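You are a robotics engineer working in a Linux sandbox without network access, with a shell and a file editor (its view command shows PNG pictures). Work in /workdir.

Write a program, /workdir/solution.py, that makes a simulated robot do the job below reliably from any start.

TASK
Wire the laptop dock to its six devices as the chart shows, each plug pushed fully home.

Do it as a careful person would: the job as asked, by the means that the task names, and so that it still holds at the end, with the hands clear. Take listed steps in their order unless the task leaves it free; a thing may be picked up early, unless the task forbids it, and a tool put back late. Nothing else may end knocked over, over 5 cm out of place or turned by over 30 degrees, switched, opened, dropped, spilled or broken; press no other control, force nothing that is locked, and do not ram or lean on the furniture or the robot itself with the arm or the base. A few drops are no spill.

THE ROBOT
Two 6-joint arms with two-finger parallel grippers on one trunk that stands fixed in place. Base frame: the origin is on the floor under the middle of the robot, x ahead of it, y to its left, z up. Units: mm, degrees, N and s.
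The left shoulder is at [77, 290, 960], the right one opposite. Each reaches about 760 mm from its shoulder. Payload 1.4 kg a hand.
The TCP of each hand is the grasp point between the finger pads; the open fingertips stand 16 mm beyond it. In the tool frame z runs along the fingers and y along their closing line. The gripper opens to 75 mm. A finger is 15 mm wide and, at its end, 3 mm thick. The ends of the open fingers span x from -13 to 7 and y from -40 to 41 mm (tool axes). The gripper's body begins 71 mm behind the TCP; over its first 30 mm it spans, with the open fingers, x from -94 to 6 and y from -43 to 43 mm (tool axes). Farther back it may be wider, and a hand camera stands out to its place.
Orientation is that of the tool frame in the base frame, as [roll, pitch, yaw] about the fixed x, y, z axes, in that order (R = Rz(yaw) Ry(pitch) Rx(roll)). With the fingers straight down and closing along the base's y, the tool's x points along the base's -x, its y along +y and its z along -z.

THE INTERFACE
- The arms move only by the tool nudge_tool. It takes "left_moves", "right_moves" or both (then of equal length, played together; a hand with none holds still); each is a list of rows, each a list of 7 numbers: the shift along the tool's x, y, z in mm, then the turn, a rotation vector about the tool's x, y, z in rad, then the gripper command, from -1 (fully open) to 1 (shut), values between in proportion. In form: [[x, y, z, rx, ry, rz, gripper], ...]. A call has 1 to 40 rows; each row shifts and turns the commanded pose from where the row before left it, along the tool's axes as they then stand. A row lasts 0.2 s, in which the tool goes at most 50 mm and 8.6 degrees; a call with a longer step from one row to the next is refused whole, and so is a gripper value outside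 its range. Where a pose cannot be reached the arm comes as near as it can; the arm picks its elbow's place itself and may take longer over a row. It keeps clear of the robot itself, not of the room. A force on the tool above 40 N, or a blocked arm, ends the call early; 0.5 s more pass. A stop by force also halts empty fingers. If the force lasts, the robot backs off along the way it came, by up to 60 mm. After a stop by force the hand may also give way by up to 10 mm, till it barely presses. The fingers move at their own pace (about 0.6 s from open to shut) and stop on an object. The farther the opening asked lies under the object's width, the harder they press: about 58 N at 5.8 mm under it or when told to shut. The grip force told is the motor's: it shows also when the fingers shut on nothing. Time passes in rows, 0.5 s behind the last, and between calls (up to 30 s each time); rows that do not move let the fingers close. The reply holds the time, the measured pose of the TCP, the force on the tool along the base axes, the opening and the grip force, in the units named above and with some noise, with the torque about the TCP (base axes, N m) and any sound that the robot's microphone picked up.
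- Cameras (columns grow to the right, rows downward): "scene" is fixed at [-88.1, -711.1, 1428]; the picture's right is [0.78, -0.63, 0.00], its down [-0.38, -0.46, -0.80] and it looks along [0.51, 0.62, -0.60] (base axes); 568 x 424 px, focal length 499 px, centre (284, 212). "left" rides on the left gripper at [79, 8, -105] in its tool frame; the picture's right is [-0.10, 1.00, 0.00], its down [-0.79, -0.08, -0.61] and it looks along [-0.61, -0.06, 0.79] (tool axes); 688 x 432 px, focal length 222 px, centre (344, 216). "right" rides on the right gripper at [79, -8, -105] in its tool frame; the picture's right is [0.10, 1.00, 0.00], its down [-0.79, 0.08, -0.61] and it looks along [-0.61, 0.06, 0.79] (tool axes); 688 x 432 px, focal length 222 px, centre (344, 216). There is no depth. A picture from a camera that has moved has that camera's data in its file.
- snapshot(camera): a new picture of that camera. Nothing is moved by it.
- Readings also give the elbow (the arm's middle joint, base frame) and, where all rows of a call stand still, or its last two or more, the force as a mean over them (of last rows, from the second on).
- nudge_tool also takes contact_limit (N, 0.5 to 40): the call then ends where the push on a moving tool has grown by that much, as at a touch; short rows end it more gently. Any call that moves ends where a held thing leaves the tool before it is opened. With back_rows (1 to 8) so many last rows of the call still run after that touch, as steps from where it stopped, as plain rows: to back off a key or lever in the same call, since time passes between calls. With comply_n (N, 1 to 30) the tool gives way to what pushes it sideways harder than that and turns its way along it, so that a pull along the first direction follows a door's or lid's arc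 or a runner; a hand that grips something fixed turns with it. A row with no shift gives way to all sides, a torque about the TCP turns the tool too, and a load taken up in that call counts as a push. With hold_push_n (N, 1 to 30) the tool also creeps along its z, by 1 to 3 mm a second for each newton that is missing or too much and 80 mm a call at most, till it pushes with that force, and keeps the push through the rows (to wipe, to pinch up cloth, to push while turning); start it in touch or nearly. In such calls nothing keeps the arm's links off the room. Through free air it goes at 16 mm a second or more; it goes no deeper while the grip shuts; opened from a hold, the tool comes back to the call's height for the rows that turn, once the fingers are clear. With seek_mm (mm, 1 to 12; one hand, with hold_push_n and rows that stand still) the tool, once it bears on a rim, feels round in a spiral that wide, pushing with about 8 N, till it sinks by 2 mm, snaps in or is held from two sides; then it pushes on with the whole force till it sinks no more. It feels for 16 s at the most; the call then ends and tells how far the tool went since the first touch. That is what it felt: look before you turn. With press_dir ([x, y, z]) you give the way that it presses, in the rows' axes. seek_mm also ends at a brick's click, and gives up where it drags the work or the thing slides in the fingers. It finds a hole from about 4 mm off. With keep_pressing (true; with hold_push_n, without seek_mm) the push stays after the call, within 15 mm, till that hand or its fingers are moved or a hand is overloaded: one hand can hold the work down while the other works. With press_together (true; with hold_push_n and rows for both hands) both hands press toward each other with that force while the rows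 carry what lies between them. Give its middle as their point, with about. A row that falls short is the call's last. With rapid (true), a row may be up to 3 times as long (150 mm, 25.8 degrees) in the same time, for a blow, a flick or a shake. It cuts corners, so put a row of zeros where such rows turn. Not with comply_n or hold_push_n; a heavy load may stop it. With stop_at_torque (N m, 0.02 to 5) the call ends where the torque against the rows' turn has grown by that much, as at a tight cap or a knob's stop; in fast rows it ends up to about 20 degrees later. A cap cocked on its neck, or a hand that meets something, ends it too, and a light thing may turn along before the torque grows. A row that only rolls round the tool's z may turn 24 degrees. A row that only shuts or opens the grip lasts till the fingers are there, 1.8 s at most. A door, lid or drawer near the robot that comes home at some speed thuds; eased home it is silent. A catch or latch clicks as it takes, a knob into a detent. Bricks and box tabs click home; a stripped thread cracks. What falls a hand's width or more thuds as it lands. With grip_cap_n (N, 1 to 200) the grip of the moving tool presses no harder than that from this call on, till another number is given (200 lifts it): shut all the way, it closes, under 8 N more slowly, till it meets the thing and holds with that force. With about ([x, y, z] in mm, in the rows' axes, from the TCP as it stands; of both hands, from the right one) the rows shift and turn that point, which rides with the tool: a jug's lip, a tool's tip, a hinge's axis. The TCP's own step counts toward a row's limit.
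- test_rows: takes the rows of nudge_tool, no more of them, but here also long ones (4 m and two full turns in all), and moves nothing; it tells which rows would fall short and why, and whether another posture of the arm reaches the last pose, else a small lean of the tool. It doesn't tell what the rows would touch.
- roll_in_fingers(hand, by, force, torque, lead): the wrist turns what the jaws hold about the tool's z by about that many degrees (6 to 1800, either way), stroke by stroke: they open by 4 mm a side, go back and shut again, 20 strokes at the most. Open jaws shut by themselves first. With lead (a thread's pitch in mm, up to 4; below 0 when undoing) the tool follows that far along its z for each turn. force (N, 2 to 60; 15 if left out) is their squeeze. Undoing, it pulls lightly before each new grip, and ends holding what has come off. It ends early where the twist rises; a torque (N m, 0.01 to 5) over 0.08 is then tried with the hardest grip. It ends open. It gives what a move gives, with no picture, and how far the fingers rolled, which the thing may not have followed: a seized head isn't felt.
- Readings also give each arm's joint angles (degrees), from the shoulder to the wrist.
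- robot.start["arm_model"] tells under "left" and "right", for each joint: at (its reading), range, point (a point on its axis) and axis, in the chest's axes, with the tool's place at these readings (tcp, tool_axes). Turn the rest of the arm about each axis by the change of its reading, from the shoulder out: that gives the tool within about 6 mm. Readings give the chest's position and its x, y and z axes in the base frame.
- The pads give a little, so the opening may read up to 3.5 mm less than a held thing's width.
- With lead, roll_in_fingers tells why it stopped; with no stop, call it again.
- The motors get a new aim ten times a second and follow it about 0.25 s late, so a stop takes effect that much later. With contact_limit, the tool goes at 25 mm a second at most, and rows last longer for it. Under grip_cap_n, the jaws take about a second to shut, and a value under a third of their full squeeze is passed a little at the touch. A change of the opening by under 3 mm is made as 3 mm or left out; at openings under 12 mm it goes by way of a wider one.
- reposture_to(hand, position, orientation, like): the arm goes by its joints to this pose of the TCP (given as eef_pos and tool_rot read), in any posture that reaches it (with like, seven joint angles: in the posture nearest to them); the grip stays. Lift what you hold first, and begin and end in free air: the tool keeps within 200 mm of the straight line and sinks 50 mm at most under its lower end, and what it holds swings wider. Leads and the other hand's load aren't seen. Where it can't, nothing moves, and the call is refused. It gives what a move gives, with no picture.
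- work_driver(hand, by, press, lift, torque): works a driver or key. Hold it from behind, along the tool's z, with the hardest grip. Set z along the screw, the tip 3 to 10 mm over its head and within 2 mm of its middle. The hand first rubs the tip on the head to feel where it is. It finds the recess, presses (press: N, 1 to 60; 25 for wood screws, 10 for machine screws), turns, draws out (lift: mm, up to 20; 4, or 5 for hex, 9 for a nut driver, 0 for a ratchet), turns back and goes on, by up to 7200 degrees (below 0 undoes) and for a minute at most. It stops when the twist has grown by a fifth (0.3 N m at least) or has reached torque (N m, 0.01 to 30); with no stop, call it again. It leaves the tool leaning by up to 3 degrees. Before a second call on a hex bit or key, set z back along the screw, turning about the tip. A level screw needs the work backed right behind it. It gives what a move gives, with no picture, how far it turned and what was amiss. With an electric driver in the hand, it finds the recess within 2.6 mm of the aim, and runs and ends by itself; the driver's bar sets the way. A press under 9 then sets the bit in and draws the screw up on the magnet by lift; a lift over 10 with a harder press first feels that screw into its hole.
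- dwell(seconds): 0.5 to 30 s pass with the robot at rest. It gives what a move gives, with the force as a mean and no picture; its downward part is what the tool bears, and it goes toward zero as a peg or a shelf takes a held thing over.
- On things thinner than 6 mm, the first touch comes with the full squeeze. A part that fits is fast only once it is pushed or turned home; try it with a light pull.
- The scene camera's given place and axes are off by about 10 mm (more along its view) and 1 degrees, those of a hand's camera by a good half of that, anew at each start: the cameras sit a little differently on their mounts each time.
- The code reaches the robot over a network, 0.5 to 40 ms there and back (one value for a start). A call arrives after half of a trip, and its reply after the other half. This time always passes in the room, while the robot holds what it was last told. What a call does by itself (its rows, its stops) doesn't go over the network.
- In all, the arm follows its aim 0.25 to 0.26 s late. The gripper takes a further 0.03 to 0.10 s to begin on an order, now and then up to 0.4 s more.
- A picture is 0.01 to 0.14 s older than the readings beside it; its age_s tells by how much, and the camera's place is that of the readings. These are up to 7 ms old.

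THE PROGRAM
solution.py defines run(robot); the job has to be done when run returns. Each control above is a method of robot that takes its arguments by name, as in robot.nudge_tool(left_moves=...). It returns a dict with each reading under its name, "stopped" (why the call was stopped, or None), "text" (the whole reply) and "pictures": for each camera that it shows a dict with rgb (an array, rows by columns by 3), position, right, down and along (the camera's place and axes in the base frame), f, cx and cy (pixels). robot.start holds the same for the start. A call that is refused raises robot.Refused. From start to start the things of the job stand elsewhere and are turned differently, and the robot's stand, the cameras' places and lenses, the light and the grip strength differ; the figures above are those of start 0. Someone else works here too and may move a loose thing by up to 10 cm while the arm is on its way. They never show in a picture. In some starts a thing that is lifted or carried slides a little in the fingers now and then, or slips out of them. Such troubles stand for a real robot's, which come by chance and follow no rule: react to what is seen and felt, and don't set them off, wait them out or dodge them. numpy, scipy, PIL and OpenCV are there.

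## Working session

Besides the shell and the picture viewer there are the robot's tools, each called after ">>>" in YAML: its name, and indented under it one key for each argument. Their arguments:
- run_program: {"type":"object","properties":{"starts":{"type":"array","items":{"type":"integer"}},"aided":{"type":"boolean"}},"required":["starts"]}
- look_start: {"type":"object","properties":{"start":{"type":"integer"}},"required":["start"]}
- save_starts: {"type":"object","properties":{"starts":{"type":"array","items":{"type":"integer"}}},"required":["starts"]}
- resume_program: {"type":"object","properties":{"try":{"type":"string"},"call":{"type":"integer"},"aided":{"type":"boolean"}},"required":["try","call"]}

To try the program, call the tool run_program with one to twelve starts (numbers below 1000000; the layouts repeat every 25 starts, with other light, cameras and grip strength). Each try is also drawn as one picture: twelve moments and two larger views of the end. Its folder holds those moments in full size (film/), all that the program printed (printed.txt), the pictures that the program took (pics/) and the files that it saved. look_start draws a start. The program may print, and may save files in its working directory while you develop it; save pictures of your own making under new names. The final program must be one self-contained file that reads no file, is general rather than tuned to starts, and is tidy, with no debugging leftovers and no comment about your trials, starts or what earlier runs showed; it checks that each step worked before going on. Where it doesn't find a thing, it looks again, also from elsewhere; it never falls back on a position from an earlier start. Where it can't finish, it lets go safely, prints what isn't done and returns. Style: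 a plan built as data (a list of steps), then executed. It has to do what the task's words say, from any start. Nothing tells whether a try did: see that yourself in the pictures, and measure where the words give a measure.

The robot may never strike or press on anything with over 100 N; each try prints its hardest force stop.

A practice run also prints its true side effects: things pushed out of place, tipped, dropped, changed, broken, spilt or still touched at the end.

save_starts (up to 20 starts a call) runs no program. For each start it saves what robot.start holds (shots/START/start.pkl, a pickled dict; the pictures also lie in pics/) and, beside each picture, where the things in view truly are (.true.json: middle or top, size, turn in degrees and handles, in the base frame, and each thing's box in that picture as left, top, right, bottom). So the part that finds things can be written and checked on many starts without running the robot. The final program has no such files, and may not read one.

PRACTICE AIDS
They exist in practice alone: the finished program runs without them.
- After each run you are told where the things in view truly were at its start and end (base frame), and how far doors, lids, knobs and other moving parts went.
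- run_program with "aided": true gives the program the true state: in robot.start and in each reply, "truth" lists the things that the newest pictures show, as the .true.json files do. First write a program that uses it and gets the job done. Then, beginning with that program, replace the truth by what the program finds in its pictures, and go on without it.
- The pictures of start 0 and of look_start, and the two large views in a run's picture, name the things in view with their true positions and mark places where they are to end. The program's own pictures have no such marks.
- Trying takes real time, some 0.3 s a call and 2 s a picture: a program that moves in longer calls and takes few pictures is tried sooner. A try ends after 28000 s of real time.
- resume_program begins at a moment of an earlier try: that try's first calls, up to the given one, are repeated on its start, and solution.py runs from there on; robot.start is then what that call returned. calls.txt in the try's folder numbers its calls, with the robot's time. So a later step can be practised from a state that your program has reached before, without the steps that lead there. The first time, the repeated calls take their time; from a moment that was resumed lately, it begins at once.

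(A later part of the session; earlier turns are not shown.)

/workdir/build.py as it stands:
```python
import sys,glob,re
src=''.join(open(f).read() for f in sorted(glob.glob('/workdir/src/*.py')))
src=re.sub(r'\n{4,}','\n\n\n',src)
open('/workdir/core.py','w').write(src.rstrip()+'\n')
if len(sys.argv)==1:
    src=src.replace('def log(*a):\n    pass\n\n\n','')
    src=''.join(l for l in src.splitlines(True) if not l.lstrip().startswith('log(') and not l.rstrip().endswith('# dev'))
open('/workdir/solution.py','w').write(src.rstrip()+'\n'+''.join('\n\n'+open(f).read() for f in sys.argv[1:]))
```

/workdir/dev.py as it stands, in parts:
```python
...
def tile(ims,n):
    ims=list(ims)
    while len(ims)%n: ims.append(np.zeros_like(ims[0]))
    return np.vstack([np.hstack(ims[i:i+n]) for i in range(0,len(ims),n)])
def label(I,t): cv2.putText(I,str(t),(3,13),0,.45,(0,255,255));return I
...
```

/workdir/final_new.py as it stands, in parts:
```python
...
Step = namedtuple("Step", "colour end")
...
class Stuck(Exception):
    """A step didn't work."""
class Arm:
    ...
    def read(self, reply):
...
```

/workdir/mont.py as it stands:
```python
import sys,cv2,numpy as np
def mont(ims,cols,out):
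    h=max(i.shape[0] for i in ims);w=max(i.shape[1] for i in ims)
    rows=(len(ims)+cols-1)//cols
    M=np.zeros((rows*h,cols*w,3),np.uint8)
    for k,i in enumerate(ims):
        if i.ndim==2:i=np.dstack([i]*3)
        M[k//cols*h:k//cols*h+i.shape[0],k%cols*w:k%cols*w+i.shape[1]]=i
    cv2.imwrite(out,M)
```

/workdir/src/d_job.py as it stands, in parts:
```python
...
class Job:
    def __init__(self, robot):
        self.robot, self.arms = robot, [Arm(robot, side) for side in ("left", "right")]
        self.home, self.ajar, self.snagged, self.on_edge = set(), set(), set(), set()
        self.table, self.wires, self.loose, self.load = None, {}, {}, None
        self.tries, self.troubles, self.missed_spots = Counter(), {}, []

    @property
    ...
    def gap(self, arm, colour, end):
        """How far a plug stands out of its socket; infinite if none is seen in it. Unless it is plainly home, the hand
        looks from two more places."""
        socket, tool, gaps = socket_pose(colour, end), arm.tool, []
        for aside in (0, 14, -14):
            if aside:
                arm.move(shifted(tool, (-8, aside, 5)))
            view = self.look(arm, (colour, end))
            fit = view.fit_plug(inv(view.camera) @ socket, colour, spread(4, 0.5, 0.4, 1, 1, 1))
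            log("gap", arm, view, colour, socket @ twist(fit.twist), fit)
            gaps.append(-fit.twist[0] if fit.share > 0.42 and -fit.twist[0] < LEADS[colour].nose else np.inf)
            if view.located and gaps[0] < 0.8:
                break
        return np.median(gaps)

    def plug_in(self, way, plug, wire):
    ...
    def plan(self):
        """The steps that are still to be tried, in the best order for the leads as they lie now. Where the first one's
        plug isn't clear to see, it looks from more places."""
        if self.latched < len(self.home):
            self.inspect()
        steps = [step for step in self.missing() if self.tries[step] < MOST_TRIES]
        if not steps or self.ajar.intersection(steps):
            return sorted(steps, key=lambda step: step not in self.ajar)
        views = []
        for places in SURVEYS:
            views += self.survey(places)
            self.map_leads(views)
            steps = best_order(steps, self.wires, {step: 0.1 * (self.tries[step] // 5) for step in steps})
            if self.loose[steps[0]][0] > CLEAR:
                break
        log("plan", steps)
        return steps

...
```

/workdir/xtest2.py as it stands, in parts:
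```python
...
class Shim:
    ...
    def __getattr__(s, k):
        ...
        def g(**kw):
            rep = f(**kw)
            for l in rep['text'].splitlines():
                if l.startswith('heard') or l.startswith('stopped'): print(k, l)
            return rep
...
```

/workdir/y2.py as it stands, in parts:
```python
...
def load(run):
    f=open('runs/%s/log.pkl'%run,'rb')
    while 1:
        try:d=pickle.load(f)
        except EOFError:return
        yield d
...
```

>>> resume_program:
  try: "041_start113"
  call: 838

```text
start 113: the program ran to its end; ended at 1715 s after 437 calls; force stops 3, the hardest at 40 N; side effects: none; picture: runs/047_start113/film.png
truly, at the start (base frame, mm): black lead middle [334.0, 185.0, 743.0]; black plug middle [351.0, 370.0, 745.0], turned -5.0 degrees; black plug middle [316.0, -1.0, 745.0], turned 175.0 degrees; yellow lead middle [468.0, -275.0, 743.0]; yellow plug middle [474.0, -86.0, 746.0], turned -2.0 degrees; yellow plug middle [457.0, -464.0, 746.0], turned 173.0 degrees; blue lead middle [437.0, 206.0, 743.0]; blue plug middle [420.0, 392.0, 744.0], turned 7.0 degrees; blue plug middle [467.0, 21.0, 744.0], turned -173.0 degrees; white lead middle [463.0, -194.0, 745.0]; white plug middle [432.0, -19.0, 744.0], turned 1.0 degrees; white plug middle [452.0, -361.0, 744.0], turned 154.0 degrees; red lead middle [474.0, 313.0, 743.0]; red plug middle [471.0, 499.0, 745.0], turned 1.0 degrees; red plug middle [477.0, 127.0, 745.0], turned -179.0 degrees; green lead middle [408.0, -298.0, 743.0]
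truly, at the end (base frame, mm): black lead middle [415.0, 251.0, 763.0]; black plug middle [496.0, 375.0, 772.0], turned -90.0 degrees; black plug middle [496.0, 132.0, 771.0], turned -90.0 degrees; yellow lead middle [417.0, 202.0, 759.0]; yellow plug middle [499.0, 292.0, 771.0], turned -90.0 degrees; yellow plug middle [499.0, 87.0, 771.0], turned -90.0 degrees; blue lead middle [410.0, 147.0, 757.0]; blue plug middle [497.0, 205.0, 772.0], turned -91.0 degrees; blue plug middle [497.0, 42.0, 771.0], turned -91.0 degrees; white lead middle [403.0, -74.0, 758.0]; white plug middle [497.0, -2.0, 771.0], turned -91.0 degrees; white plug middle [496.0, -165.0, 772.0], turned -90.0 degrees; red lead middle [410.0, -135.0, 756.0]; red plug middle [496.0, -48.0, 771.0], turned -90.0 degrees; red plug middle [496.0, -250.0, 771.0], turned -90.0 degrees; green lead middle [420.0, -215.0, 755.0]
sured one
nudge_tool stopped in row 7 (left hand): the arm was blocked; the commanded pose is now the measured one
gap ('yellow', 'router') -0.1 latched 12 home 9
gap ('green', 'speaker') 0.6 latched 12 home 10
nudge_tool stopped in row 7 (right hand): the arm was blocked; the commanded pose is now the measured one
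nudge_tool stopped in row 7 (right hand): the arm was blocked; the commanded pose is now the measured one
nudge_tool stopped in row 7 (right hand): the arm was blocked; the commanded pose is now the measured one
nudge_tool stopped in row 7 (right hand): the arm was blocked; the commanded pose is now the measured one
gap ('green', 'speaker') 0.2 latched 12 home 10
gap ('black', 'power supply') -0.3 latched 12 home 11
nudge_tool stopped in row 7 (left hand): the arm was blocked; the commanded pose is now the measured one
nudge_tool stopped in row 7 (left hand): the arm was blocked; the commanded pose is now the measured one
nudge_tool stopped in row 7 (left hand): the arm was blocked; the commanded pose is now the measured one
nudge_tool stopped in row 9 (left hand): the force on the tool passed its limit at 40 N (the readings are from after the stop); the commanded pose is now the measured one
gap ('black', 'power supply') -0.3 latched 12 home 11
gap ('black', 'power supply') -0.2 latched 12 home 11
nudge_tool stopped in row 7 (left hand): the arm was blocked; the commanded pose is now the measured one
nudge_tool stopped in row 7 (left hand): the arm was blocked; the commanded pose is now the measured one
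nudge_tool stopped in row 7 (left hand): the arm was blocked; the commanded pose is now the measured one
nudge_tool stopped in row 7 (left hand): the arm was blocked; the commanded pose is now the measured one
gap ('black', 'power supply') -0.5 latched 12 home 11
gap ('green', 'speaker') 0.0 latched 12 home 12
gap ('red', 'screen') -0.4 latched 12 home 12
gap ('white', 'card reader') -0.3 latched 12 home 12
gap ('green', 'dock') -0.0 latched 12 home 12
gap ('red', 'dock') -0.6 latched 12 home 12
gap ('white', 'dock') -0.3 latched 12 home 12
gap ('blue', 'dock') -0.3 latched 12 home 12
gap ('yellow', 'dock') 0.2 latched 12 home 12
gap ('black', 'dock') -0.6 latched 12 home 12
gap ('blue', 'backup drive') -0.5 latched 12 home 12
gap ('yellow', 'router') -0.0 latched 12 home 12
gap ('black', 'power supply') -0.7 latched 12 home 12
missing [] 12 {Step(colour='black', end='power supply'): Stuck("the black plug slides off the power supply's socket")}
```

```bash
cd /workdir && cp final_new.py solution.py && grep -v "arm was blocked" runs/047_start113/printed.txt | cut -c1-120 | sed -n 1,70p; grep -n "def push_again" -A20 src/d_job.py
```

```text
cal True
found True
located True
located True
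located True
cal True
found True
located True
located True
located True
gap ('green', 'speaker') 0.0 latched 11 home 12
gap ('red', 'screen') 1.3 latched 11 home 12
gap ('white', 'card reader') -1.0 latched 11 home 12
gap ('green', 'dock') -0.3 latched 11 home 12
gap ('red', 'dock') -0.2 latched 11 home 12
gap ('white', 'dock') -0.3 latched 11 home 12
gap ('blue', 'dock') -0.2 latched 11 home 12
gap ('yellow', 'dock') 0.2 latched 11 home 12
gap ('black', 'dock') -0.1 latched 11 home 12
gap ('blue', 'backup drive') -0.3 latched 11 home 12
gap ('yellow', 'router') 0.3 latched 11 home 12
gap ('black', 'power supply') -0.3 latched 11 home 12
gap ('black', 'dock') -0.0 latched 11 home 0
nudge_tool stopped in row 7 (left hand): the force on the tool passed its limit at 40 N (the readings are from after the
gap ('black', 'dock') -0.5 latched 11 home 0
gap ('green', 'dock') -0.1 latched 11 home 1
gap ('green', 'dock') 0.0 latched 11 home 1
gap ('yellow', 'dock') 0.2 latched 11 home 2
gap ('yellow', 'dock') 0.1 latched 11 home 2
gap ('red', 'dock') -0.3 latched 11 home 3
gap ('red', 'dock') -0.6 latched 11 home 3
gap ('blue', 'dock') -0.1 latched 11 home 4
nudge_tool stopped in row 7 (left hand): the force on the tool passed its limit at 40 N (the readings are from after the
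gap ('blue', 'dock') -0.1 latched 11 home 4
gap ('white', 'dock') -0.5 latched 11 home 5
gap ('white', 'dock') -0.5 latched 11 home 5
gap ('blue', 'backup drive') -0.1 latched 11 home 6
gap ('blue', 'backup drive') -0.9 latched 11 home 6
gap ('white', 'card reader') -0.5 latched 11 home 7
gap ('white', 'card reader') -0.1 latched 11 home 7
gap ('red', 'screen') 1.6 latched 11 home 8
nudge_tool heard: snap
gap ('red', 'screen') -0.4 latched 12 home 8
gap ('yellow', 'router') 0.2 latched 12 home 9
gap ('yellow', 'router') -0.1 latched 12 home 9
gap ('green', 'speaker') 0.6 latched 12 home 10
gap ('green', 'speaker') 0.2 latched 12 home 10
gap ('black', 'power supply') -0.3 latched 12 home 11
nudge_tool stopped in row 9 (left hand): the force on the tool passed its limit at 40 N (the readings are from after the
gap ('black', 'power supply') -0.3 latched 12 home 11
gap ('black', 'power supply') -0.2 latched 12 home 11
gap ('black', 'power supply') -0.5 latched 12 home 11
gap ('green', 'speaker') 0.0 latched 12 home 12
gap ('red', 'screen') -0.4 latched 12 home 12
gap ('white', 'card reader') -0.3 latched 12 home 12
gap ('green', 'dock') -0.0 latched 12 home 12
gap ('red', 'dock') -0.6 latched 12 home 12
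gap ('white', 'dock') -0.3 latched 12 home 12
gap ('blue', 'dock') -0.3 latched 12 home 12
gap ('yellow', 'dock') 0.2 latched 12 home 12
gap ('black', 'dock') -0.6 latched 12 home 12
gap ('blue', 'backup drive') -0.5 latched 12 home 12
gap ('yellow', 'router') -0.0 latched 12 home 12
gap ('black', 'power supply') -0.7 latched 12 home 12
missing [] 12 {Step(colour='black', end='power supply'): Stuck("the black plug slides off the power supply's socket")}
509:    def push_again(self, colour, end):
510-        """Takes a plug that sits part way in its socket and pushes it home."""
511-        self.ajar.discard((colour, end))
512-        arm, grip = self.over_socket(colour, end)
513-        gap = self.gap(arm, colour, end)
514-        if gap == np.inf:
515-            raise Stuck("the %s plug has left the %s" % (colour, end))
516-        plug = shifted(socket_pose(colour, end), (-gap, 0, 0))
517-        arm.hover(shifted(plug @ grip, (0, 0, 16)))
518-        self.look(arm)
519-        arm.move(plug @ grip, speed=4, shake=True)
520-        arm.open_to(0)
521-        self.check_hold(arm, colour)
522-        self.load, arm.snapped = (arm, inv(arm.tool) @ plug), False
523-        self.push_home(*self.load, colour, end, PUSHES)
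524-
525-    def inspect(self):
526-        """Looks at every plug that counts as home. If one has popped and none is seen to be out, all are in doubt."""
527-        for colour, end in sorted(self.home, key=lambda step: socket_y(*step)):
528-            gap = self.gap(self.over_socket(colour, end).arm, colour, end)
529-            if gap > 1.5:
```

```bash
cd /workdir && python3 - <<'E'
def sub(p,a,b):
    s=open(p).read(); assert s.count(a)==1,(p,a,s.count(a)); open(p,'w').write(s.replace(a,b))
J='/workdir/src/d_job.py'
sub(J,'''        """Takes a plug that sits part way in its socket and pushes it home."""
''','''        """Takes a plug that sits in its socket and pushes it home, unless it is seen and was heard to be there."""
''')
sub(J,'''            raise Stuck("the %s plug has left the %s" % (colour, end))
''','''            raise Stuck("the %s plug has left the %s" % (colour, end))
        if gap < 1.5 and self.latched > len(self.home | self.ajar):
            self.home.add(Step(colour, end))
            return
''')
sub(J,'''        return np.median(gaps)
''','''        self.last_gaps[colour, end] = np.median(gaps)
        return self.last_gaps[colour, end]
''')
sub(J,'''        self.tries, self.troubles, self.missed_spots = Counter(), {}, []
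''','''        self.tries, self.troubles, self.last_gaps, self.missed_spots = Counter(), {}, {}, []
''')
sub(J,'''            return sorted(steps, key=lambda step: step not in self.ajar)
''','''            return sorted(steps, key=lambda step: -self.last_gaps[step] if step in self.ajar else np.inf)
''')
E
python3 build.py && diff final_new.py solution.py; cp solution.py final_new.py; grep -n "ajar.add\|self.ajar =" final_new.py
sed -i "s/if l.startswith('heard') or l.startswith('stopped'): print(k, l)/if l.startswith('heard'): print(k, l)/" xtest2.py
cat final_new.py <(echo; echo) xtest2.py > solution.py
```

```text
1075c1075
<         self.tries, self.troubles, self.missed_spots = Counter(), {}, []
---
>         self.tries, self.troubles, self.last_gaps, self.missed_spots = Counter(), {}, {}, []
1492c1492,1493
<         return np.median(gaps)
---
>         self.last_gaps[colour, end] = np.median(gaps)
>         return self.last_gaps[colour, end]
1516c1517
<         """Takes a plug that sits part way in its socket and pushes it home."""
---
>         """Takes a plug that sits in its socket and pushes it home, unless it is seen and was heard to be there."""
1521a1523,1525
>         if gap < 1.5 and self.latched > len(self.home | self.ajar):
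>             self.home.add(Step(colour, end))
>             return
1599c1603
<             return sorted(steps, key=lambda step: step not in self.ajar)
---
>             return sorted(steps, key=lambda step: -self.last_gaps[step] if step in self.ajar else np.inf)
1477:            self.ajar.add(Step(colour, end))
1542:                self.ajar.add(Step(colour, end))
1544:            self.home, self.ajar = set(), self.ajar | self.home
```

>>> resume_program:
  try: "041_start113"
  call: 838

```text
start 113: the program ran to its end; ended at 1367 s after 170 calls; force stops 0; side effects: none; picture: runs/048_start113/film.png
truly, at the start (base frame, mm): black lead middle [334.0, 185.0, 743.0]; black plug middle [351.0, 370.0, 745.0], turned -5.0 degrees; black plug middle [316.0, -1.0, 745.0], turned 175.0 degrees; yellow lead middle [468.0, -275.0, 743.0]; yellow plug middle [474.0, -86.0, 746.0], turned -2.0 degrees; yellow plug middle [457.0, -464.0, 746.0], turned 173.0 degrees; blue lead middle [437.0, 206.0, 743.0]; blue plug middle [420.0, 392.0, 744.0], turned 7.0 degrees; blue plug middle [467.0, 21.0, 744.0], turned -173.0 degrees; white lead middle [463.0, -194.0, 745.0]; white plug middle [432.0, -19.0, 744.0], turned 1.0 degrees; white plug middle [452.0, -361.0, 744.0], turned 154.0 degrees; red lead middle [474.0, 313.0, 743.0]; red plug middle [471.0, 499.0, 745.0], turned 1.0 degrees; red plug middle [477.0, 127.0, 745.0], turned -179.0 degrees; green lead middle [408.0, -298.0, 743.0]
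truly, at the end (base frame, mm): black lead middle [415.0, 250.0, 761.0]; black plug middle [496.0, 375.0, 771.0], turned -90.0 degrees; black plug middle [496.0, 132.0, 771.0], turned -89.0 degrees; yellow lead middle [416.0, 201.0, 758.0]; yellow plug middle [499.0, 292.0, 771.0], turned -91.0 degrees; yellow plug middle [499.0, 87.0, 771.0], turned -90.0 degrees; blue lead middle [411.0, 148.0, 757.0]; blue plug middle [497.0, 205.0, 771.0], turned -90.0 degrees; blue plug middle [497.0, 42.0, 771.0], turned -90.0 degrees; white lead middle [403.0, -75.0, 758.0]; white plug middle [497.0, -3.0, 771.0], turned -90.0 degrees; white plug middle [496.0, -165.0, 772.0], turned -90.0 degrees; red lead middle [410.0, -135.0, 755.0]; red plug middle [496.0, -48.0, 771.0], turned -89.0 degrees; red plug middle [496.0, -250.0, 771.0], turned -90.0 degrees; green lead middle [420.0, -217.0, 755.0]
cal True
found True
located True
located True
located True
cal True
found True
located True
located True
located True
gap ('green', 'speaker') -0.1 latched 11 home 12
gap ('red', 'screen') 1.3 latched 11 home 12
gap ('white', 'card reader') -1.0 latched 11 home 12
gap ('green', 'dock') -0.0 latched 11 home 12
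gap ('red', 'dock') -0.1 latched 11 home 12
gap ('white', 'dock') -0.3 latched 11 home 12
gap ('blue', 'dock') -0.2 latched 11 home 12
gap ('yellow', 'dock') 0.2 latched 11 home 12
gap ('black', 'dock') -0.1 latched 11 home 12
gap ('blue', 'backup drive') -0.4 latched 11 home 12
gap ('yellow', 'router') 0.3 latched 11 home 12
gap ('black', 'power supply') -0.2 latched 11 home 12
gap ('red', 'screen') 1.3 latched 11 home 0
nudge_tool heard: snap
gap ('red', 'screen') -0.5 latched 12 home 0
gap ('yellow', 'router') 0.4 latched 12 home 1
gap ('yellow', 'dock') 0.1 latched 12 home 2
gap ('green', 'dock') 0.2 latched 12 home 3
gap ('green', 'speaker') 0.1 latched 12 home 4
gap ('black', 'dock') -0.1 latched 12 home 5
gap ('red', 'dock') -0.3 latched 12 home 6
gap ('blue', 'dock') -0.1 latched 12 home 7
gap ('black', 'power supply') -0.3 latched 12 home 8
gap ('white', 'dock') -0.4 latched 12 home 9
gap ('blue', 'backup drive') -0.4 latched 12 home 10
gap ('white', 'card reader') -0.8 latched 12 home 11
gap ('green', 'speaker') 0.6 latched 12 home 12
gap ('red', 'screen') -0.3 latched 12 home 12
gap ('white', 'card reader') -0.9 latched 12 home 12
gap ('green', 'dock') -0.1 latched 12 home 12
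gap ('red', 'dock') 0.0 latched 12 home 12
gap ('white', 'dock') -0.4 latched 12 home 12
gap ('blue', 'dock') -0.2 latched 12 home 12
gap ('yellow', 'dock') 0.3 latched 12 home 12
gap ('black', 'dock') 0.6 latched 12 home 12
gap ('blue', 'backup drive') -0.1 latched 12 home 12
gap ('yellow', 'router') 0.4 latched 12 home 12
gap ('black', 'power supply') -0.2 latched 12 home 12
missing [] 12 {}
```

```bash
cd /workdir && cp final_new.py solution.py && cmp solution.py final_new.py && tail -3 solution.py && D=$(ls -d runs/*_start113 | tail -1) && echo $D && sed -n 11,45p $D/printed.txt && tail -1 $D/printed.txt
```

```text
            job.park(arm)
    for step in job.missing():
        print("Not done: the %s lead isn't home in the %s (%s)." % (*step, job.troubles.get(step, "its plug wasn't reached")))
runs/048_start113
gap ('green', 'speaker') -0.1 latched 11 home 12
gap ('red', 'screen') 1.3 latched 11 home 12
gap ('white', 'card reader') -1.0 latched 11 home 12
gap ('green', 'dock') -0.0 latched 11 home 12
gap ('red', 'dock') -0.1 latched 11 home 12
gap ('white', 'dock') -0.3 latched 11 home 12
gap ('blue', 'dock') -0.2 latched 11 home 12
gap ('yellow', 'dock') 0.2 latched 11 home 12
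gap ('black', 'dock') -0.1 latched 11 home 12
gap ('blue', 'backup drive') -0.4 latched 11 home 12
gap ('yellow', 'router') 0.3 latched 11 home 12
gap ('black', 'power supply') -0.2 latched 11 home 12
gap ('red', 'screen') 1.3 latched 11 home 0
nudge_tool heard: snap
gap ('red', 'screen') -0.5 latched 12 home 0
gap ('yellow', 'router') 0.4 latched 12 home 1
gap ('yellow', 'dock') 0.1 latched 12 home 2
gap ('green', 'dock') 0.2 latched 12 home 3
gap ('green', 'speaker') 0.1 latched 12 home 4
gap ('black', 'dock') -0.1 latched 12 home 5
gap ('red', 'dock') -0.3 latched 12 home 6
gap ('blue', 'dock') -0.1 latched 12 home 7
gap ('black', 'power supply') -0.3 latched 12 home 8
gap ('white', 'dock') -0.4 latched 12 home 9
gap ('blue', 'backup drive') -0.4 latched 12 home 10
gap ('white', 'card reader') -0.8 latched 12 home 11
gap ('green', 'speaker') 0.6 latched 12 home 12
gap ('red', 'screen') -0.3 latched 12 home 12
gap ('white', 'card reader') -0.9 latched 12 home 12
gap ('green', 'dock') -0.1 latched 12 home 12
gap ('red', 'dock') 0.0 latched 12 home 12
gap ('white', 'dock') -0.4 latched 12 home 12
gap ('blue', 'dock') -0.2 latched 12 home 12
gap ('yellow', 'dock') 0.3 latched 12 home 12
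gap ('black', 'dock') 0.6 latched 12 home 12
missing [] 12 {}
```

>>> run_program:
  starts: [200,222,219,213,220,210,209,205,223,207,203,218]

```text
start 200: the program ran to its end; ended at 1885 s after 1392 calls; force stops 0; side effects: none; picture: runs/049_start200/film.png
truly, at the start (base frame, mm): black lead middle [385.0, 78.0, 743.0]; black plug middle [402.0, 264.0, 745.0], turned -5.0 degrees; black plug middle [367.0, -107.0, 745.0], turned 175.0 degrees; yellow lead middle [457.0, -241.0, 744.0]; yellow plug middle [511.0, -61.0, 746.0], turned -17.0 degrees; yellow plug middle [403.0, -422.0, 746.0], turned 164.0 degrees; blue lead middle [471.0, 129.0, 743.0]; blue plug middle [477.0, 316.0, 744.0], turned -2.0 degrees; blue plug middle [464.0, -58.0, 744.0], turned 178.0 degrees; white lead middle [498.0, -359.0, 743.0]; white plug middle [528.0, -175.0, 744.0], turned -9.0 degrees; white plug middle [469.0, -544.0, 744.0], turned 171.0 degrees; red lead middle [464.0, 212.0, 747.0]; red plug middle [499.0, 394.0, 745.0], turned -9.0 degrees; red plug middle [440.0, 27.0, 745.0], turned 171.0 degrees; green lead middle [436.0, -305.0, 743.0]
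truly, at the end (base frame, mm): black lead middle [466.0, 157.0, 761.0]; black plug middle [546.0, 275.0, 771.0], turned -90.0 degrees; black plug middle [546.0, 32.0, 771.0], turned -90.0 degrees; yellow lead middle [466.0, 91.0, 754.0]; yellow plug middle [549.0, 192.0, 771.0], turned -91.0 degrees; yellow plug middle [549.0, -13.0, 771.0], turned -90.0 degrees; blue lead middle [453.0, 35.0, 757.0]; blue plug middle [547.0, 105.0, 771.0], turned -90.0 degrees; blue plug middle [547.0, -58.0, 771.0], turned -90.0 degrees; white lead middle [452.0, -177.0, 755.0]; white plug middle [547.0, -103.0, 771.0], turned -90.0 degrees; white plug middle [546.0, -265.0, 771.0], turned -90.0 degrees; red lead middle [524.0, -215.0, 769.0]; red plug middle [544.0, -149.0, 770.0], turned -87.0 degrees; red plug middle [545.0, -350.0, 771.0], turned -93.0 degrees; green lead middle [435.0, -288.0, 754.0]
Not done: the green lead isn't home in the speaker (the green plug didn't snap into the speaker).

start 222: the program ran to its end; ended at 2143 s after 1585 calls; force stops 0; side effects: none; picture: runs/049_start222/film.png
truly, at the start (base frame, mm): black lead middle [324.0, 163.0, 743.0]; black plug middle [369.0, 344.0, 745.0], turned -14.0 degrees; black plug middle [279.0, -17.0, 745.0], turned 166.0 degrees; yellow lead middle [419.0, -290.0, 743.0]; yellow plug middle [420.0, -102.0, 746.0], turned -4.0 degrees; yellow plug middle [422.0, -479.0, 746.0], turned -179.0 degrees; blue lead middle [386.0, 156.0, 744.0]; blue plug middle [404.0, 340.0, 744.0], turned -7.0 degrees; blue plug middle [369.0, -29.0, 744.0], turned 173.0 degrees; white lead middle [403.0, -361.0, 744.0]; white plug middle [433.0, -180.0, 744.0], turned -11.0 degrees; white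 plug middle [382.0, -546.0, 744.0], turned 173.0 degrees; red lead middle [362.0, 65.0, 743.0]; red plug middle [420.0, 241.0, 745.0], turned -13.0 degrees; red plug middle [303.0, -111.0, 745.0], turned 162.0 degrees; green lead middle [338.0, -393.0, 743.0]
truly, at the end (base frame, mm): black lead middle [374.0, 156.0, 756.0]; black plug middle [445.0, 275.0, 771.0], turned -89.0 degrees; black plug middle [446.0, 32.0, 771.0], turned -90.0 degrees; yellow lead middle [359.0, 75.0, 763.0]; yellow plug middle [449.0, 191.0, 771.0], turned -88.0 degrees; yellow plug middle [449.0, -13.0, 771.0], turned -88.0 degrees; blue lead middle [362.0, -1.0, 758.0]; blue plug middle [447.0, 105.0, 772.0], turned -90.0 degrees; blue plug middle [447.0, -57.0, 771.0], turned -93.0 degrees; white lead middle [374.0, -168.0, 753.0]; white plug middle [447.0, -103.0, 771.0], turned -90.0 degrees; white plug middle [446.0, -265.0, 772.0], turned 90.0 degrees; red lead middle [356.0, -240.0, 756.0]; red plug middle [446.0, -148.0, 771.0], turned -89.0 degrees; red plug middle [445.0, -350.0, 771.0], turned -92.0 degrees; green lead middle [381.0, -294.0, 757.0]

start 219: the program ran to its end; ended at 1425 s after 1050 calls; force stops 2, the hardest at 40 N; side effects: none; picture: runs/049_start219/film.png
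truly, at the start (base frame, mm): black lead middle [286.0, 27.0, 743.0]; black plug middle [251.0, 209.0, 745.0], turned 10.0 degrees; black plug middle [325.0, -155.0, 745.0], turned -169.0 degrees; yellow lead middle [382.0, -392.0, 744.0]; yellow plug middle [399.0, -203.0, 746.0], turned -5.0 degrees; yellow plug middle [367.0, -582.0, 746.0], turned 175.0 degrees; blue lead middle [380.0, 95.0, 743.0]; blue plug middle [380.0, 282.0, 744.0], turned 0.0 degrees; blue plug middle [380.0, -92.0, 744.0], turned 180.0 degrees; white lead middle [372.0, -341.0, 744.0]; white plug middle [382.0, -155.0, 744.0], turned -4.0 degrees; white plug middle [359.0, -526.0, 744.0], turned 172.0 degrees; red lead middle [290.0, 98.0, 744.0]; red plug middle [302.0, 284.0, 745.0], turned -2.0 degrees; red plug middle [252.0, -82.0, 746.0], turned 165.0 degrees; green lead middle [328.0, -345.0, 743.0]
truly, at the end (base frame, mm): black lead middle [369.0, 97.0, 763.0]; black plug middle [446.0, 224.0, 771.0], turned -87.0 degrees; black plug middle [445.0, -18.0, 771.0], turned -90.0 degrees; yellow lead middle [383.0, 11.0, 757.0]; yellow plug middle [449.0, 142.0, 771.0], turned -89.0 degrees; yellow plug middle [448.0, -63.0, 771.0], turned -90.0 degrees; blue lead middle [368.0, -29.0, 753.0]; blue plug middle [446.0, 55.0, 771.0], turned -92.0 degrees; blue plug middle [447.0, -108.0, 771.0], turned -89.0 degrees; white lead middle [362.0, -204.0, 753.0]; white plug middle [446.0, -152.0, 771.0], turned -92.0 degrees; white plug middle [445.0, -314.0, 770.0], turned -99.0 degrees; red lead middle [357.0, -289.0, 756.0]; red plug middle [446.0, -198.0, 770.0], turned -90.0 degrees; red plug middle [446.0, -400.0, 771.0], turned -90.0 degrees; green lead middle [373.0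, -371.0, 758.0]

start 213: the program ran to its end; ended at 1093 s after 794 calls; force stops 0; side effects: none; picture: runs/049_start213/film.png
truly, at the start (base frame, mm): black lead middle [334.0, 185.0, 743.0]; black plug middle [351.0, 370.0, 745.0], turned -5.0 degrees; black plug middle [316.0, 0.0, 745.0], turned 175.0 degrees; yellow lead middle [468.0, -275.0, 743.0]; yellow plug middle [474.0, -86.0, 746.0], turned -2.0 degrees; yellow plug middle [457.0, -464.0, 746.0], turned 173.0 degrees; blue lead middle [437.0, 207.0, 743.0]; blue plug middle [420.0, 392.0, 744.0], turned 7.0 degrees; blue plug middle [467.0, 21.0, 744.0], turned -173.0 degrees; white lead middle [463.0, -193.0, 745.0]; white plug middle [432.0, -19.0, 744.0], turned 1.0 degrees; white plug middle [453.0, -360.0, 744.0], turned 154.0 degrees; red lead middle [474.0, 313.0, 743.0]; red plug middle [471.0, 499.0, 745.0], turned 1.0 degrees; red plug middle [477.0, 127.0, 745.0], turned -179.0 degrees; green lead middle [408.0, -298.0, 743.0]
truly, at the end (base frame, mm): black lead middle [420.0, 247.0, 756.0]; black plug middle [496.0, 375.0, 771.0], turned -89.0 degrees; black plug middle [496.0, 132.0, 771.0], turned -89.0 degrees; yellow lead middle [407.0, 189.0, 759.0]; yellow plug middle [499.0, 292.0, 771.0], turned -91.0 degrees; yellow plug middle [499.0, 87.0, 771.0], turned -90.0 degrees; blue lead middle [402.0, 139.0, 756.0]; blue plug middle [497.0, 205.0, 771.0], turned -90.0 degrees; blue plug middle [496.0, 43.0, 771.0], turned -94.0 degrees; white lead middle [403.0, -75.0, 757.0]; white plug middle [496.0, -2.0, 771.0], turned -90.0 degrees; white plug middle [497.0, -165.0, 771.0], turned -90.0 degrees; red lead middle [419.0, -126.0, 757.0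]; red plug middle [496.0, -47.0, 771.0], turned -91.0 degrees; red plug middle [496.0, -250.0, 771.0], turned -92.0 degrees; green lead middle [417.0, -210.0, 760.0]

start 220: the program ran to its end; ended at 789 s after 578 calls; force stops 0; side effects: none; picture: runs/049_start220/film.png
truly, at the start (base frame, mm): black lead middle [329.0, 11.0, 743.0]; black plug middle [342.0, 197.0, 745.0], turned -4.0 degrees; black plug middle [315.0, -175.0, 745.0], turned 176.0 degrees; yellow lead middle [409.0, -429.0, 744.0]; yellow plug middle [374.0, -247.0, 746.0], turned 6.0 degrees; yellow plug middle [447.0, -611.0, 746.0], turned -173.0 degrees; blue lead middle [460.0, -37.0, 743.0]; blue plug middle [455.0, 150.0, 744.0], turned 2.0 degrees; blue plug middle [465.0, -224.0, 744.0], turned -178.0 degrees; white lead middle [292.0, -287.0, 743.0]; white plug middle [292.0, -100.0, 744.0], turned 0.0 degrees; white plug middle [291.0, -474.0, 744.0], turned 180.0 degrees; red lead middle [358.0, 78.0, 743.0]; red plug middle [349.0, 265.0, 745.0], turned 1.0 degrees; red plug middle [353.0, -107.0, 745.0], turned -179.0 degrees; green lead middle [405.0, -410.0, 743.0]
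truly, at the end (base frame, mm): black lead middle [416.0, 58.0, 762.0]; black plug middle [496.0, 175.0, 771.0], turned -90.0 degrees; black plug middle [496.0, -68.0, 771.0], turned -91.0 degrees; yellow lead middle [408.0, -10.0, 755.0]; yellow plug middle [499.0, 92.0, 771.0], turned -90.0 degrees; yellow plug middle [499.0, -113.0, 771.0], turned -90.0 degrees; blue lead middle [404.0, -60.0, 755.0]; blue plug middle [497.0, 5.0, 771.0], turned -90.0 degrees; blue plug middle [495.0, -158.0, 771.0], turned -90.0 degrees; white lead middle [403.0, -274.0, 758.0]; white plug middle [497.0, -203.0, 771.0], turned -90.0 degrees; white plug middle [496.0, -365.0, 772.0], turned -90.0 degrees; red lead middle [407.0, -341.0, 755.0]; red plug middle [496.0, -248.0, 771.0], turned -89.0 degrees; red plug middle [496.0, -450.0, 771.0], turned -91.0 degrees; green lead middle [420.0, -406.0, 755.0]

start 210: the program ran to its end; ended at 1364 s after 980 calls; force stops 0; side effects: none; picture: runs/049_start210/film.png
truly, at the start (base frame, mm): black lead middle [378.0, 265.0, 743.0]; black plug middle [359.0, 450.0, 745.0], turned 6.0 degrees; black plug middle [395.0, 79.0, 745.0], turned -174.0 degrees; yellow lead middle [497.0, -271.0, 744.0]; yellow plug middle [505.0, -95.0, 746.0], turned -19.0 degrees; yellow plug middle [532.0, -453.0, 746.0], turned -175.0 degrees; blue lead middle [511.0, 272.0, 743.0]; blue plug middle [536.0, 458.0, 744.0], turned -8.0 degrees; blue plug middle [486.0, 87.0, 744.0], turned 172.0 degrees; white lead middle [496.0, -205.0, 744.0]; white plug middle [477.0, -20.0, 744.0], turned 4.0 degrees; white plug middle [526.0, -390.0, 749.0], turned -170.0 degrees; red lead middle [442.0, 229.0, 743.0]; red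 plug middle [436.0, 415.0, 745.0], turned 2.0 degrees; red plug middle [447.0, 43.0, 745.0], turned -178.0 degrees; green lead middle [400.0, -221.0, 743.0]
truly, at the end (base frame, mm): black lead middle [464.0, 251.0, 761.0]; black plug middle [546.0, 375.0, 771.0], turned -90.0 degrees; black plug middle [546.0, 132.0, 771.0], turned -91.0 degrees; yellow lead middle [466.0, 199.0, 759.0]; yellow plug middle [549.0, 292.0, 771.0], turned -91.0 degrees; yellow plug middle [549.0, 87.0, 771.0], turned -89.0 degrees; blue lead middle [460.0, 146.0, 755.0]; blue plug middle [547.0, 205.0, 771.0], turned -91.0 degrees; blue plug middle [547.0, 42.0, 771.0], turned -91.0 degrees; white lead middle [501.0, -86.0, 755.0]; white plug middle [547.0, -3.0, 771.0], turned 90.0 degrees; white plug middle [547.0, -165.0, 771.0], turned -91.0 degrees; red lead middle [476.0, -123.0, 755.0]; red plug middle [546.0, -47.0, 771.0], turned -92.0 degrees; red plug middle [545.0, -249.0, 771.0], turned -94.0 degrees; green lead middle [467.0, -213.0, 754.0]

start 209: the program ran to its end; ended at 1014 s after 756 calls; force stops 2, the hardest at 40 N; side effects: none; picture: runs/049_start209/film.png
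truly, at the start (base frame, mm): black lead middle [248.0, 71.0, 748.0]; black plug middle [255.0, 257.0, 745.0], turned 2.0 degrees; black plug middle [268.0, -115.0, 745.0], turned -178.0 degrees; yellow lead middle [349.0, -304.0, 743.0]; yellow plug middle [345.0, -115.0, 746.0], turned 1.0 degrees; yellow plug middle [353.0, -494.0, 746.0], turned -179.0 degrees; blue lead middle [408.0, 201.0, 743.0]; blue plug middle [475.0, 374.0, 744.0], turned -19.0 degrees; blue plug middle [356.0, 20.0, 744.0], turned 161.0 degrees; white lead middle [376.0, -248.0, 745.0]; white plug middle [417.0, -74.0, 744.0], turned -21.0 degrees; white plug middle [289.0, -385.0, 744.0], turned 117.0 degrees; red lead middle [291.0, 146.0, 743.0]; red plug middle [320.0, 330.0, 745.0], turned -9.0 degrees; red plug middle [261.0, -38.0, 745.0], turned 171.0 degrees; green lead middle [396.0, -329.0, 745.0]
truly, at the end (base frame, mm): black lead middle [364.0, 148.0, 762.0]; black plug middle [446.0, 275.0, 771.0], turned -90.0 degrees; black plug middle [446.0, 32.0, 771.0], turned -90.0 degrees; yellow lead middle [363.0, 101.0, 760.0]; yellow plug middle [449.0, 192.0, 771.0], turned -91.0 degrees; yellow plug middle [449.0, -13.0, 771.0], turned -90.0 degrees; blue lead middle [355.0, 43.0, 756.0]; blue plug middle [447.0, 105.0, 771.0], turned -91.0 degrees; blue plug middle [446.0, -58.0, 771.0], turned -91.0 degrees; white lead middle [361.0, -160.0, 757.0]; white plug middle [447.0, -103.0, 771.0], turned -90.0 degrees; white plug middle [447.0, -265.0, 771.0], turned -90.0 degrees; red lead middle [357.0, -240.0, 759.0]; red plug middle [446.0, -148.0, 772.0], turned -90.0 degrees; red plug middle [446.0, -350.0, 771.0], turned -91.0 degrees; green lead middle [374.0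, -304.0, 758.0]

start 205: the program ran to its end; ended at 1201 s after 899 calls; force stops 0; side effects: none; picture: runs/049_start205/film.png
truly, at the start (base frame, mm): black lead middle [323.0, 179.0, 743.0]; black plug middle [355.0, 363.0, 745.0], turned -10.0 degrees; black plug middle [290.0, -4.0, 745.0], turned 170.0 degrees; yellow lead middle [372.0, -352.0, 743.0]; yellow plug middle [397.0, -165.0, 746.0], turned -8.0 degrees; yellow plug middle [347.0, -540.0, 746.0], turned 172.0 degrees; blue lead middle [379.0, 94.0, 743.0]; blue plug middle [380.0, 281.0, 744.0], turned 0.0 degrees; blue plug middle [378.0, -92.0, 745.0], turned 179.0 degrees; white lead middle [423.0, -286.0, 743.0]; white plug middle [418.0, -99.0, 744.0], turned 2.0 degrees; white plug middle [428.0, -473.0, 744.0], turned -178.0 degrees; red lead middle [386.0, 16.0, 744.0]; red plug middle [433.0, 196.0, 745.0], turned -14.0 degrees; red plug middle [337.0, -163.0, 745.0], turned 165.0 degrees; green lead middle [272.0, -384.0, 743.0]
truly, at the end (base frame, mm): black lead middle [365.0, 103.0, 754.0]; black plug middle [446.0, 225.0, 771.0], turned -89.0 degrees; black plug middle [446.0, -17.0, 771.0], turned -91.0 degrees; yellow lead middle [375.0, 19.0, 756.0]; yellow plug middle [449.0, 142.0, 771.0], turned -91.0 degrees; yellow plug middle [449.0, -63.0, 771.0], turned -89.0 degrees; blue lead middle [350.0, -24.0, 755.0]; blue plug middle [447.0, 55.0, 771.0], turned -90.0 degrees; blue plug middle [446.0, -108.0, 771.0], turned -87.0 degrees; white lead middle [356.0, -215.0, 754.0]; white plug middle [446.0, -152.0, 771.0], turned -94.0 degrees; white plug middle [447.0, -315.0, 771.0], turned -90.0 degrees; red lead middle [359.0, -291.0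, 759.0]; red plug middle [446.0, -198.0, 771.0], turned -89.0 degrees; red plug middle [445.0, -399.0, 771.0], turned -92.0 degrees; green lead middle [374.0, -350.0, 762.0]

start 223: the program ran to its end; ended at 1337 s after 995 calls; force stops 0; side effects: none; picture: runs/049_start223/film.png
truly, at the start (base frame, mm): black lead middle [482.0, 153.0, 743.0]; black plug middle [486.0, 339.0, 745.0], turned 4.0 degrees; black plug middle [511.0, -33.0, 745.0], turned -176.0 degrees; yellow lead middle [468.0, -415.0, 743.0]; yellow plug middle [430.0, -230.0, 746.0], turned 12.0 degrees; yellow plug middle [506.0, -601.0, 746.0], turned -168.0 degrees; blue lead middle [516.0, -72.0, 743.0]; blue plug middle [509.0, 115.0, 744.0], turned 2.0 degrees; blue plug middle [523.0, -259.0, 744.0], turned -178.0 degrees; white lead middle [521.0, -319.0, 743.0]; white plug middle [512.0, -132.0, 744.0], turned 3.0 degrees; white plug middle [531.0, -506.0, 744.0], turned -177.0 degrees; red lead middle [384.0, 16.0, 743.0]; red plug middle [411.0, 201.0, 745.0], turned -8.0 degrees; red plug middle [358.0, -168.0, 745.0], turned 172.0 degrees; green lead middle [378.0, -464.0, 743.0]
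truly, at the end (base frame, mm): black lead middle [464.0, 52.0, 758.0]; black plug middle [546.0, 175.0, 771.0], turned -90.0 degrees; black plug middle [546.0, -68.0, 771.0], turned -90.0 degrees; yellow lead middle [472.0, 8.0, 760.0]; yellow plug middle [549.0, 92.0, 771.0], turned -91.0 degrees; yellow plug middle [549.0, -112.0, 771.0], turned -92.0 degrees; blue lead middle [477.0, -48.0, 755.0]; blue plug middle [547.0, 5.0, 771.0], turned -92.0 degrees; blue plug middle [546.0, -157.0, 771.0], turned -91.0 degrees; white lead middle [502.0, -293.0, 750.0]; white plug middle [515.0, -127.0, 744.0], turned 22.0 degrees; white plug middle [546.0, -366.0, 771.0], turned -87.0 degrees; red lead middle [457.0, -341.0, 755.0]; red plug middle [544.0, -248.0, 771.0], turned -89.0 degrees; red plug middle [546.0, -450.0, 771.0], turned -90.0 degrees; green lead middle [468.0, -410.0, 755.0]
Not done: the white lead isn't home in the dock (no good hold on the white plug was found).

start 207: the program ran to its end; ended at 1047 s after 754 calls; force stops 0; side effects: none; picture: runs/049_start207/film.png
truly, at the start (base frame, mm): black lead middle [340.0, 217.0, 743.0]; black plug middle [318.0, 403.0, 745.0], turned 7.0 degrees; black plug middle [361.0, 33.0, 745.0], turned -173.0 degrees; yellow lead middle [434.0, -343.0, 743.0]; yellow plug middle [429.0, -153.0, 746.0], turned 10.0 degrees; yellow plug middle [403.0, -529.0, 746.0], turned 168.0 degrees; blue lead middle [445.0, 87.0, 743.0]; blue plug middle [417.0, 271.0, 744.0], turned 9.0 degrees; blue plug middle [462.0, -98.0, 744.0], turned -179.0 degrees; white lead middle [494.0, -188.0, 743.0]; white plug middle [500.0, -1.0, 744.0], turned 1.0 degrees; white plug middle [486.0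, -375.0, 744.0], turned 179.0 degrees; red lead middle [384.0, 137.0, 743.0]; red plug middle [393.0, 323.0, 745.0], turned -3.0 degrees; red plug middle [375.0, -49.0, 745.0], turned 177.0 degrees; green lead middle [330.0, -311.0, 743.0]
truly, at the end (base frame, mm): black lead middle [415.0, 154.0, 759.0]; black plug middle [496.0, 274.0, 771.0], turned -89.0 degrees; black plug middle [496.0, 32.0, 771.0], turned -91.0 degrees; yellow lead middle [407.0, 91.0, 758.0]; yellow plug middle [499.0, 192.0, 771.0], turned -90.0 degrees; yellow plug middle [499.0, -13.0, 771.0], turned -90.0 degrees; blue lead middle [404.0, 39.0, 756.0]; blue plug middle [497.0, 105.0, 771.0], turned -91.0 degrees; blue plug middle [497.0, -58.0, 771.0], turned -90.0 degrees; white lead middle [435.0, -182.0, 756.0]; white plug middle [496.0, -102.0, 771.0], turned -93.0 degrees; white plug middle [496.0, -265.0, 771.0], turned -88.0 degrees; red lead middle [408.0, -237.0, 756.0]; red plug middle [496.0, -148.0, 771.0], turned -90.0 degrees; red plug middle [496.0, -350.0, 771.0], turned -91.0 degrees; green lead middle [418.0, -310.0, 760.0]

start 203: the program ran to its end; ended at 1230 s after 858 calls; force stops 0; side effects: none; picture: runs/049_start203/film.png
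truly, at the start (base frame, mm): black lead middle [431.0, 98.0, 744.0]; black plug middle [473.0, 281.0, 745.0], turned -11.0 degrees; black plug middle [372.0, -78.0, 745.0], turned 159.0 degrees; yellow lead middle [462.0, -441.0, 746.0]; yellow plug middle [444.0, -255.0, 746.0], turned 5.0 degrees; yellow plug middle [480.0, -627.0, 746.0], turned -177.0 degrees; blue lead middle [509.0, -11.0, 743.0]; blue plug middle [480.0, 174.0, 744.0], turned 9.0 degrees; blue plug middle [538.0, -196.0, 744.0], turned -171.0 degrees; white lead middle [460.0, -382.0, 744.0]; white plug middle [460.0, -197.0, 744.0], turned 0.0 degrees; white plug middle [447.0, -565.0, 744.0], turned 174.0 degrees; red lead middle [409.0, 48.0, 743.0]; red plug middle [405.0, 233.0, 745.0], turned 1.0 degrees; red plug middle [413.0, -138.0, 745.0], turned -179.0 degrees; green lead middle [469.0, -491.0, 747.0]
truly, at the end (base frame, mm): black lead middle [469.0, 50.0, 754.0]; black plug middle [546.0, 175.0, 771.0], turned -90.0 degrees; black plug middle [546.0, -68.0, 771.0], turned -90.0 degrees; yellow lead middle [458.0, -11.0, 755.0]; yellow plug middle [549.0, 92.0, 771.0], turned -89.0 degrees; yellow plug middle [549.0, -113.0, 771.0], turned -90.0 degrees; blue lead middle [472.0, -43.0, 761.0]; blue plug middle [547.0, 5.0, 771.0], turned -92.0 degrees; blue plug middle [547.0, -157.0, 771.0], turned -91.0 degrees; white lead middle [469.0, -278.0, 760.0]; white plug middle [546.0, -203.0, 771.0], turned -88.0 degrees; white plug middle [546.0, -365.0, 771.0], turned 87.0 degrees; red lead middle [457.0, -341.0, 756.0]; red plug middle [546.0, -248.0, 771.0], turned -90.0 degrees; red plug middle [546.0, -450.0, 771.0], turned -91.0 degrees; green lead middle [474.0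, -407.0, 759.0]

start 218: the program ran to its end; ended at 1466 s after 1066 calls; force stops 0; side effects: none; picture: runs/049_start218/film.png
truly, at the start (base frame, mm): black lead middle [387.0, 195.0, 743.0]; black plug middle [335.0, 373.0, 745.0], turned 16.0 degrees; black plug middle [438.0, 16.0, 745.0], turned -164.0 degrees; yellow lead middle [377.0, -353.0, 744.0]; yellow plug middle [432.0, -173.0, 746.0], turned -22.0 degrees; yellow plug middle [334.0, -537.0, 746.0], turned 167.0 degrees; blue lead middle [246.0, 14.0, 743.0]; blue plug middle [244.0, 201.0, 744.0], turned 1.0 degrees; blue plug middle [248.0, -173.0, 744.0], turned -179.0 degrees; white lead middle [389.0, -266.0, 744.0]; white plug middle [448.0, -89.0, 744.0], turned -14.0 degrees; white plug middle [303.0, -430.0, 744.0], turned 146.0 degrees; red lead middle [308.0, 74.0, 743.0]; red plug middle [307.0, 260.0, 745.0], turned 0.0 degrees; red plug middle [309.0, -112.0, 745.0], turned -180.0 degrees; green lead middle [328.0, -378.0, 743.0]
truly, at the end (base frame, mm): black lead middle [368.0, 109.0, 756.0]; black plug middle [446.0, 225.0, 771.0], turned -90.0 degrees; black plug middle [446.0, -17.0, 771.0], turned -91.0 degrees; yellow lead middle [358.0, 42.0, 755.0]; yellow plug middle [449.0, 142.0, 771.0], turned -90.0 degrees; yellow plug middle [449.0, -63.0, 771.0], turned -90.0 degrees; blue lead middle [352.0, -15.0, 757.0]; blue plug middle [447.0, 55.0, 771.0], turned -90.0 degrees; blue plug middle [447.0, -108.0, 771.0], turned -90.0 degrees; white lead middle [403.0, -236.0, 750.0]; white plug middle [448.0, -72.0, 744.0], turned 9.0 degrees; white plug middle [446.0, -316.0, 771.0], turned -87.0 degrees; red lead middle [357.0, -290.0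, 757.0]; red plug middle [446.0, -198.0, 771.0], turned -90.0 degrees; red plug middle [446.0, -400.0, 771.0], turned -91.0 degrees; green lead middle [368.0, -357.0, 756.0]
Not done: the white lead isn't home in the dock (its plug wasn't reached).
```

```bash
cd /workdir && cmp solution.py final_new.py && cp solution.py final_049.py && cp -r src src_049 && cat > z4.py <<'E'
# the survey pictures of one side through a run: RUN START side(l/r) from to step
import glob,os,json,sys,numpy as np,cv2
from dev import tile,label
D=f'runs/{sys.argv[1]}_start{sys.argv[2]}/'
calls=[l.split() for l in open(D+'calls.txt') if l[0].isdigit()];snaps=[int(c[0]) for c in calls if c[-1]=='snapshot']
F=[f for f in sorted(glob.glob(D+'pics/*.json'),key=lambda f:int(os.path.basename(f).split('_')[0])) if not os.path.basename(f).startswith('000')]
side,lo,hi,step,which=sys.argv[3],int(sys.argv[4]),int(sys.argv[5]),int(sys.argv[6]),int(sys.argv[7])
P=[(n,f,np.array(json.load(open(f))['position'])) for n,f in zip(snaps,F)]
S=[(n,f,p) for n,f,p in P if side in os.path.basename(f).split('_')[1][0] and p[2]>960]
y=np.array([p[1] for _,_,p in S]);ref=S[which][2]
S=[s for s in S if np.linalg.norm(s[2]-ref)<15 and lo<=s[0]<=hi][::step]
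print(len(S),[s[0] for s in S])
ims=[label(cv2.resize(cv2.imread(f[:-4]+'png')[::-1,::-1][130:400,60:640],None,fx=.66,fy=.66,interpolation=cv2.INTER_AREA),n) for n,f,_ in S]
cv2.imwrite('v/a.png',tile(ims,4))
E
python3 z4.py 049 223 r 0 2000 2 0
```

```text
20 [21, 95, 171, 237, 304, 377, 436, 502, 544, 574, 603, 678, 741, 794, 824, 854, 884, 914, 944, 974]
```

View /workdir/v/a.png

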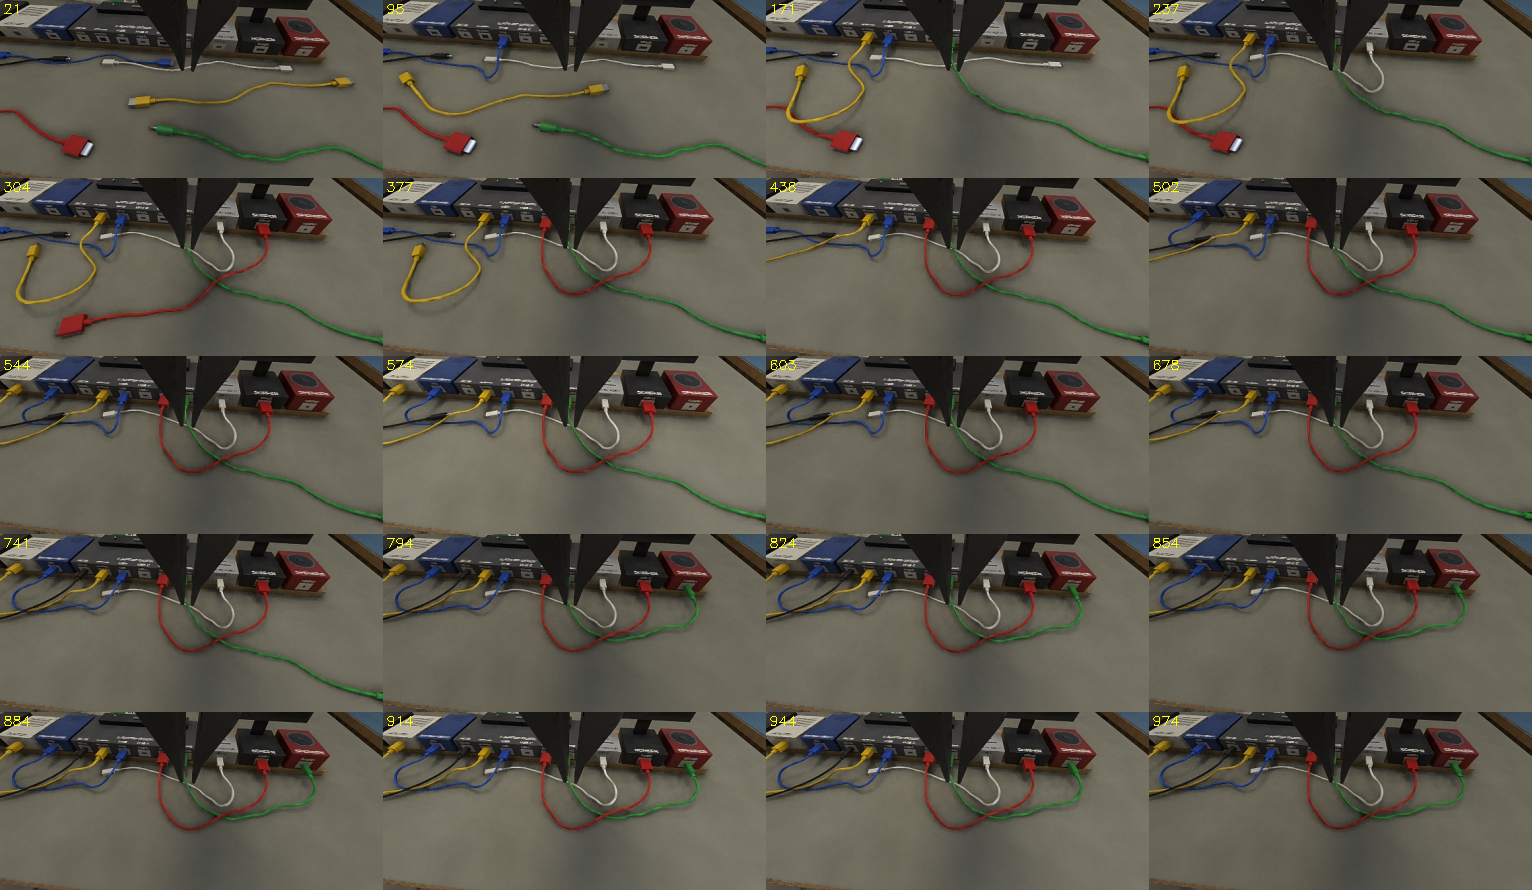

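```bash
cd /workdir && python3 z4.py 049 218 r 0 2000 2 0 && cp v/a.png v/b.png && python3 z4.py 049 200 r 0 2000 2 0
```

```text
17 [29, 86, 178, 234, 304, 375, 439, 489, 539, 596, 646, 713, 763, 813, 863, 913, 963]
19 [29, 88, 161, 225, 278, 354, 417, 478, 567, 633, 714, 794, 887, 973, 1046, 1135, 1219, 1273, 1368]
```

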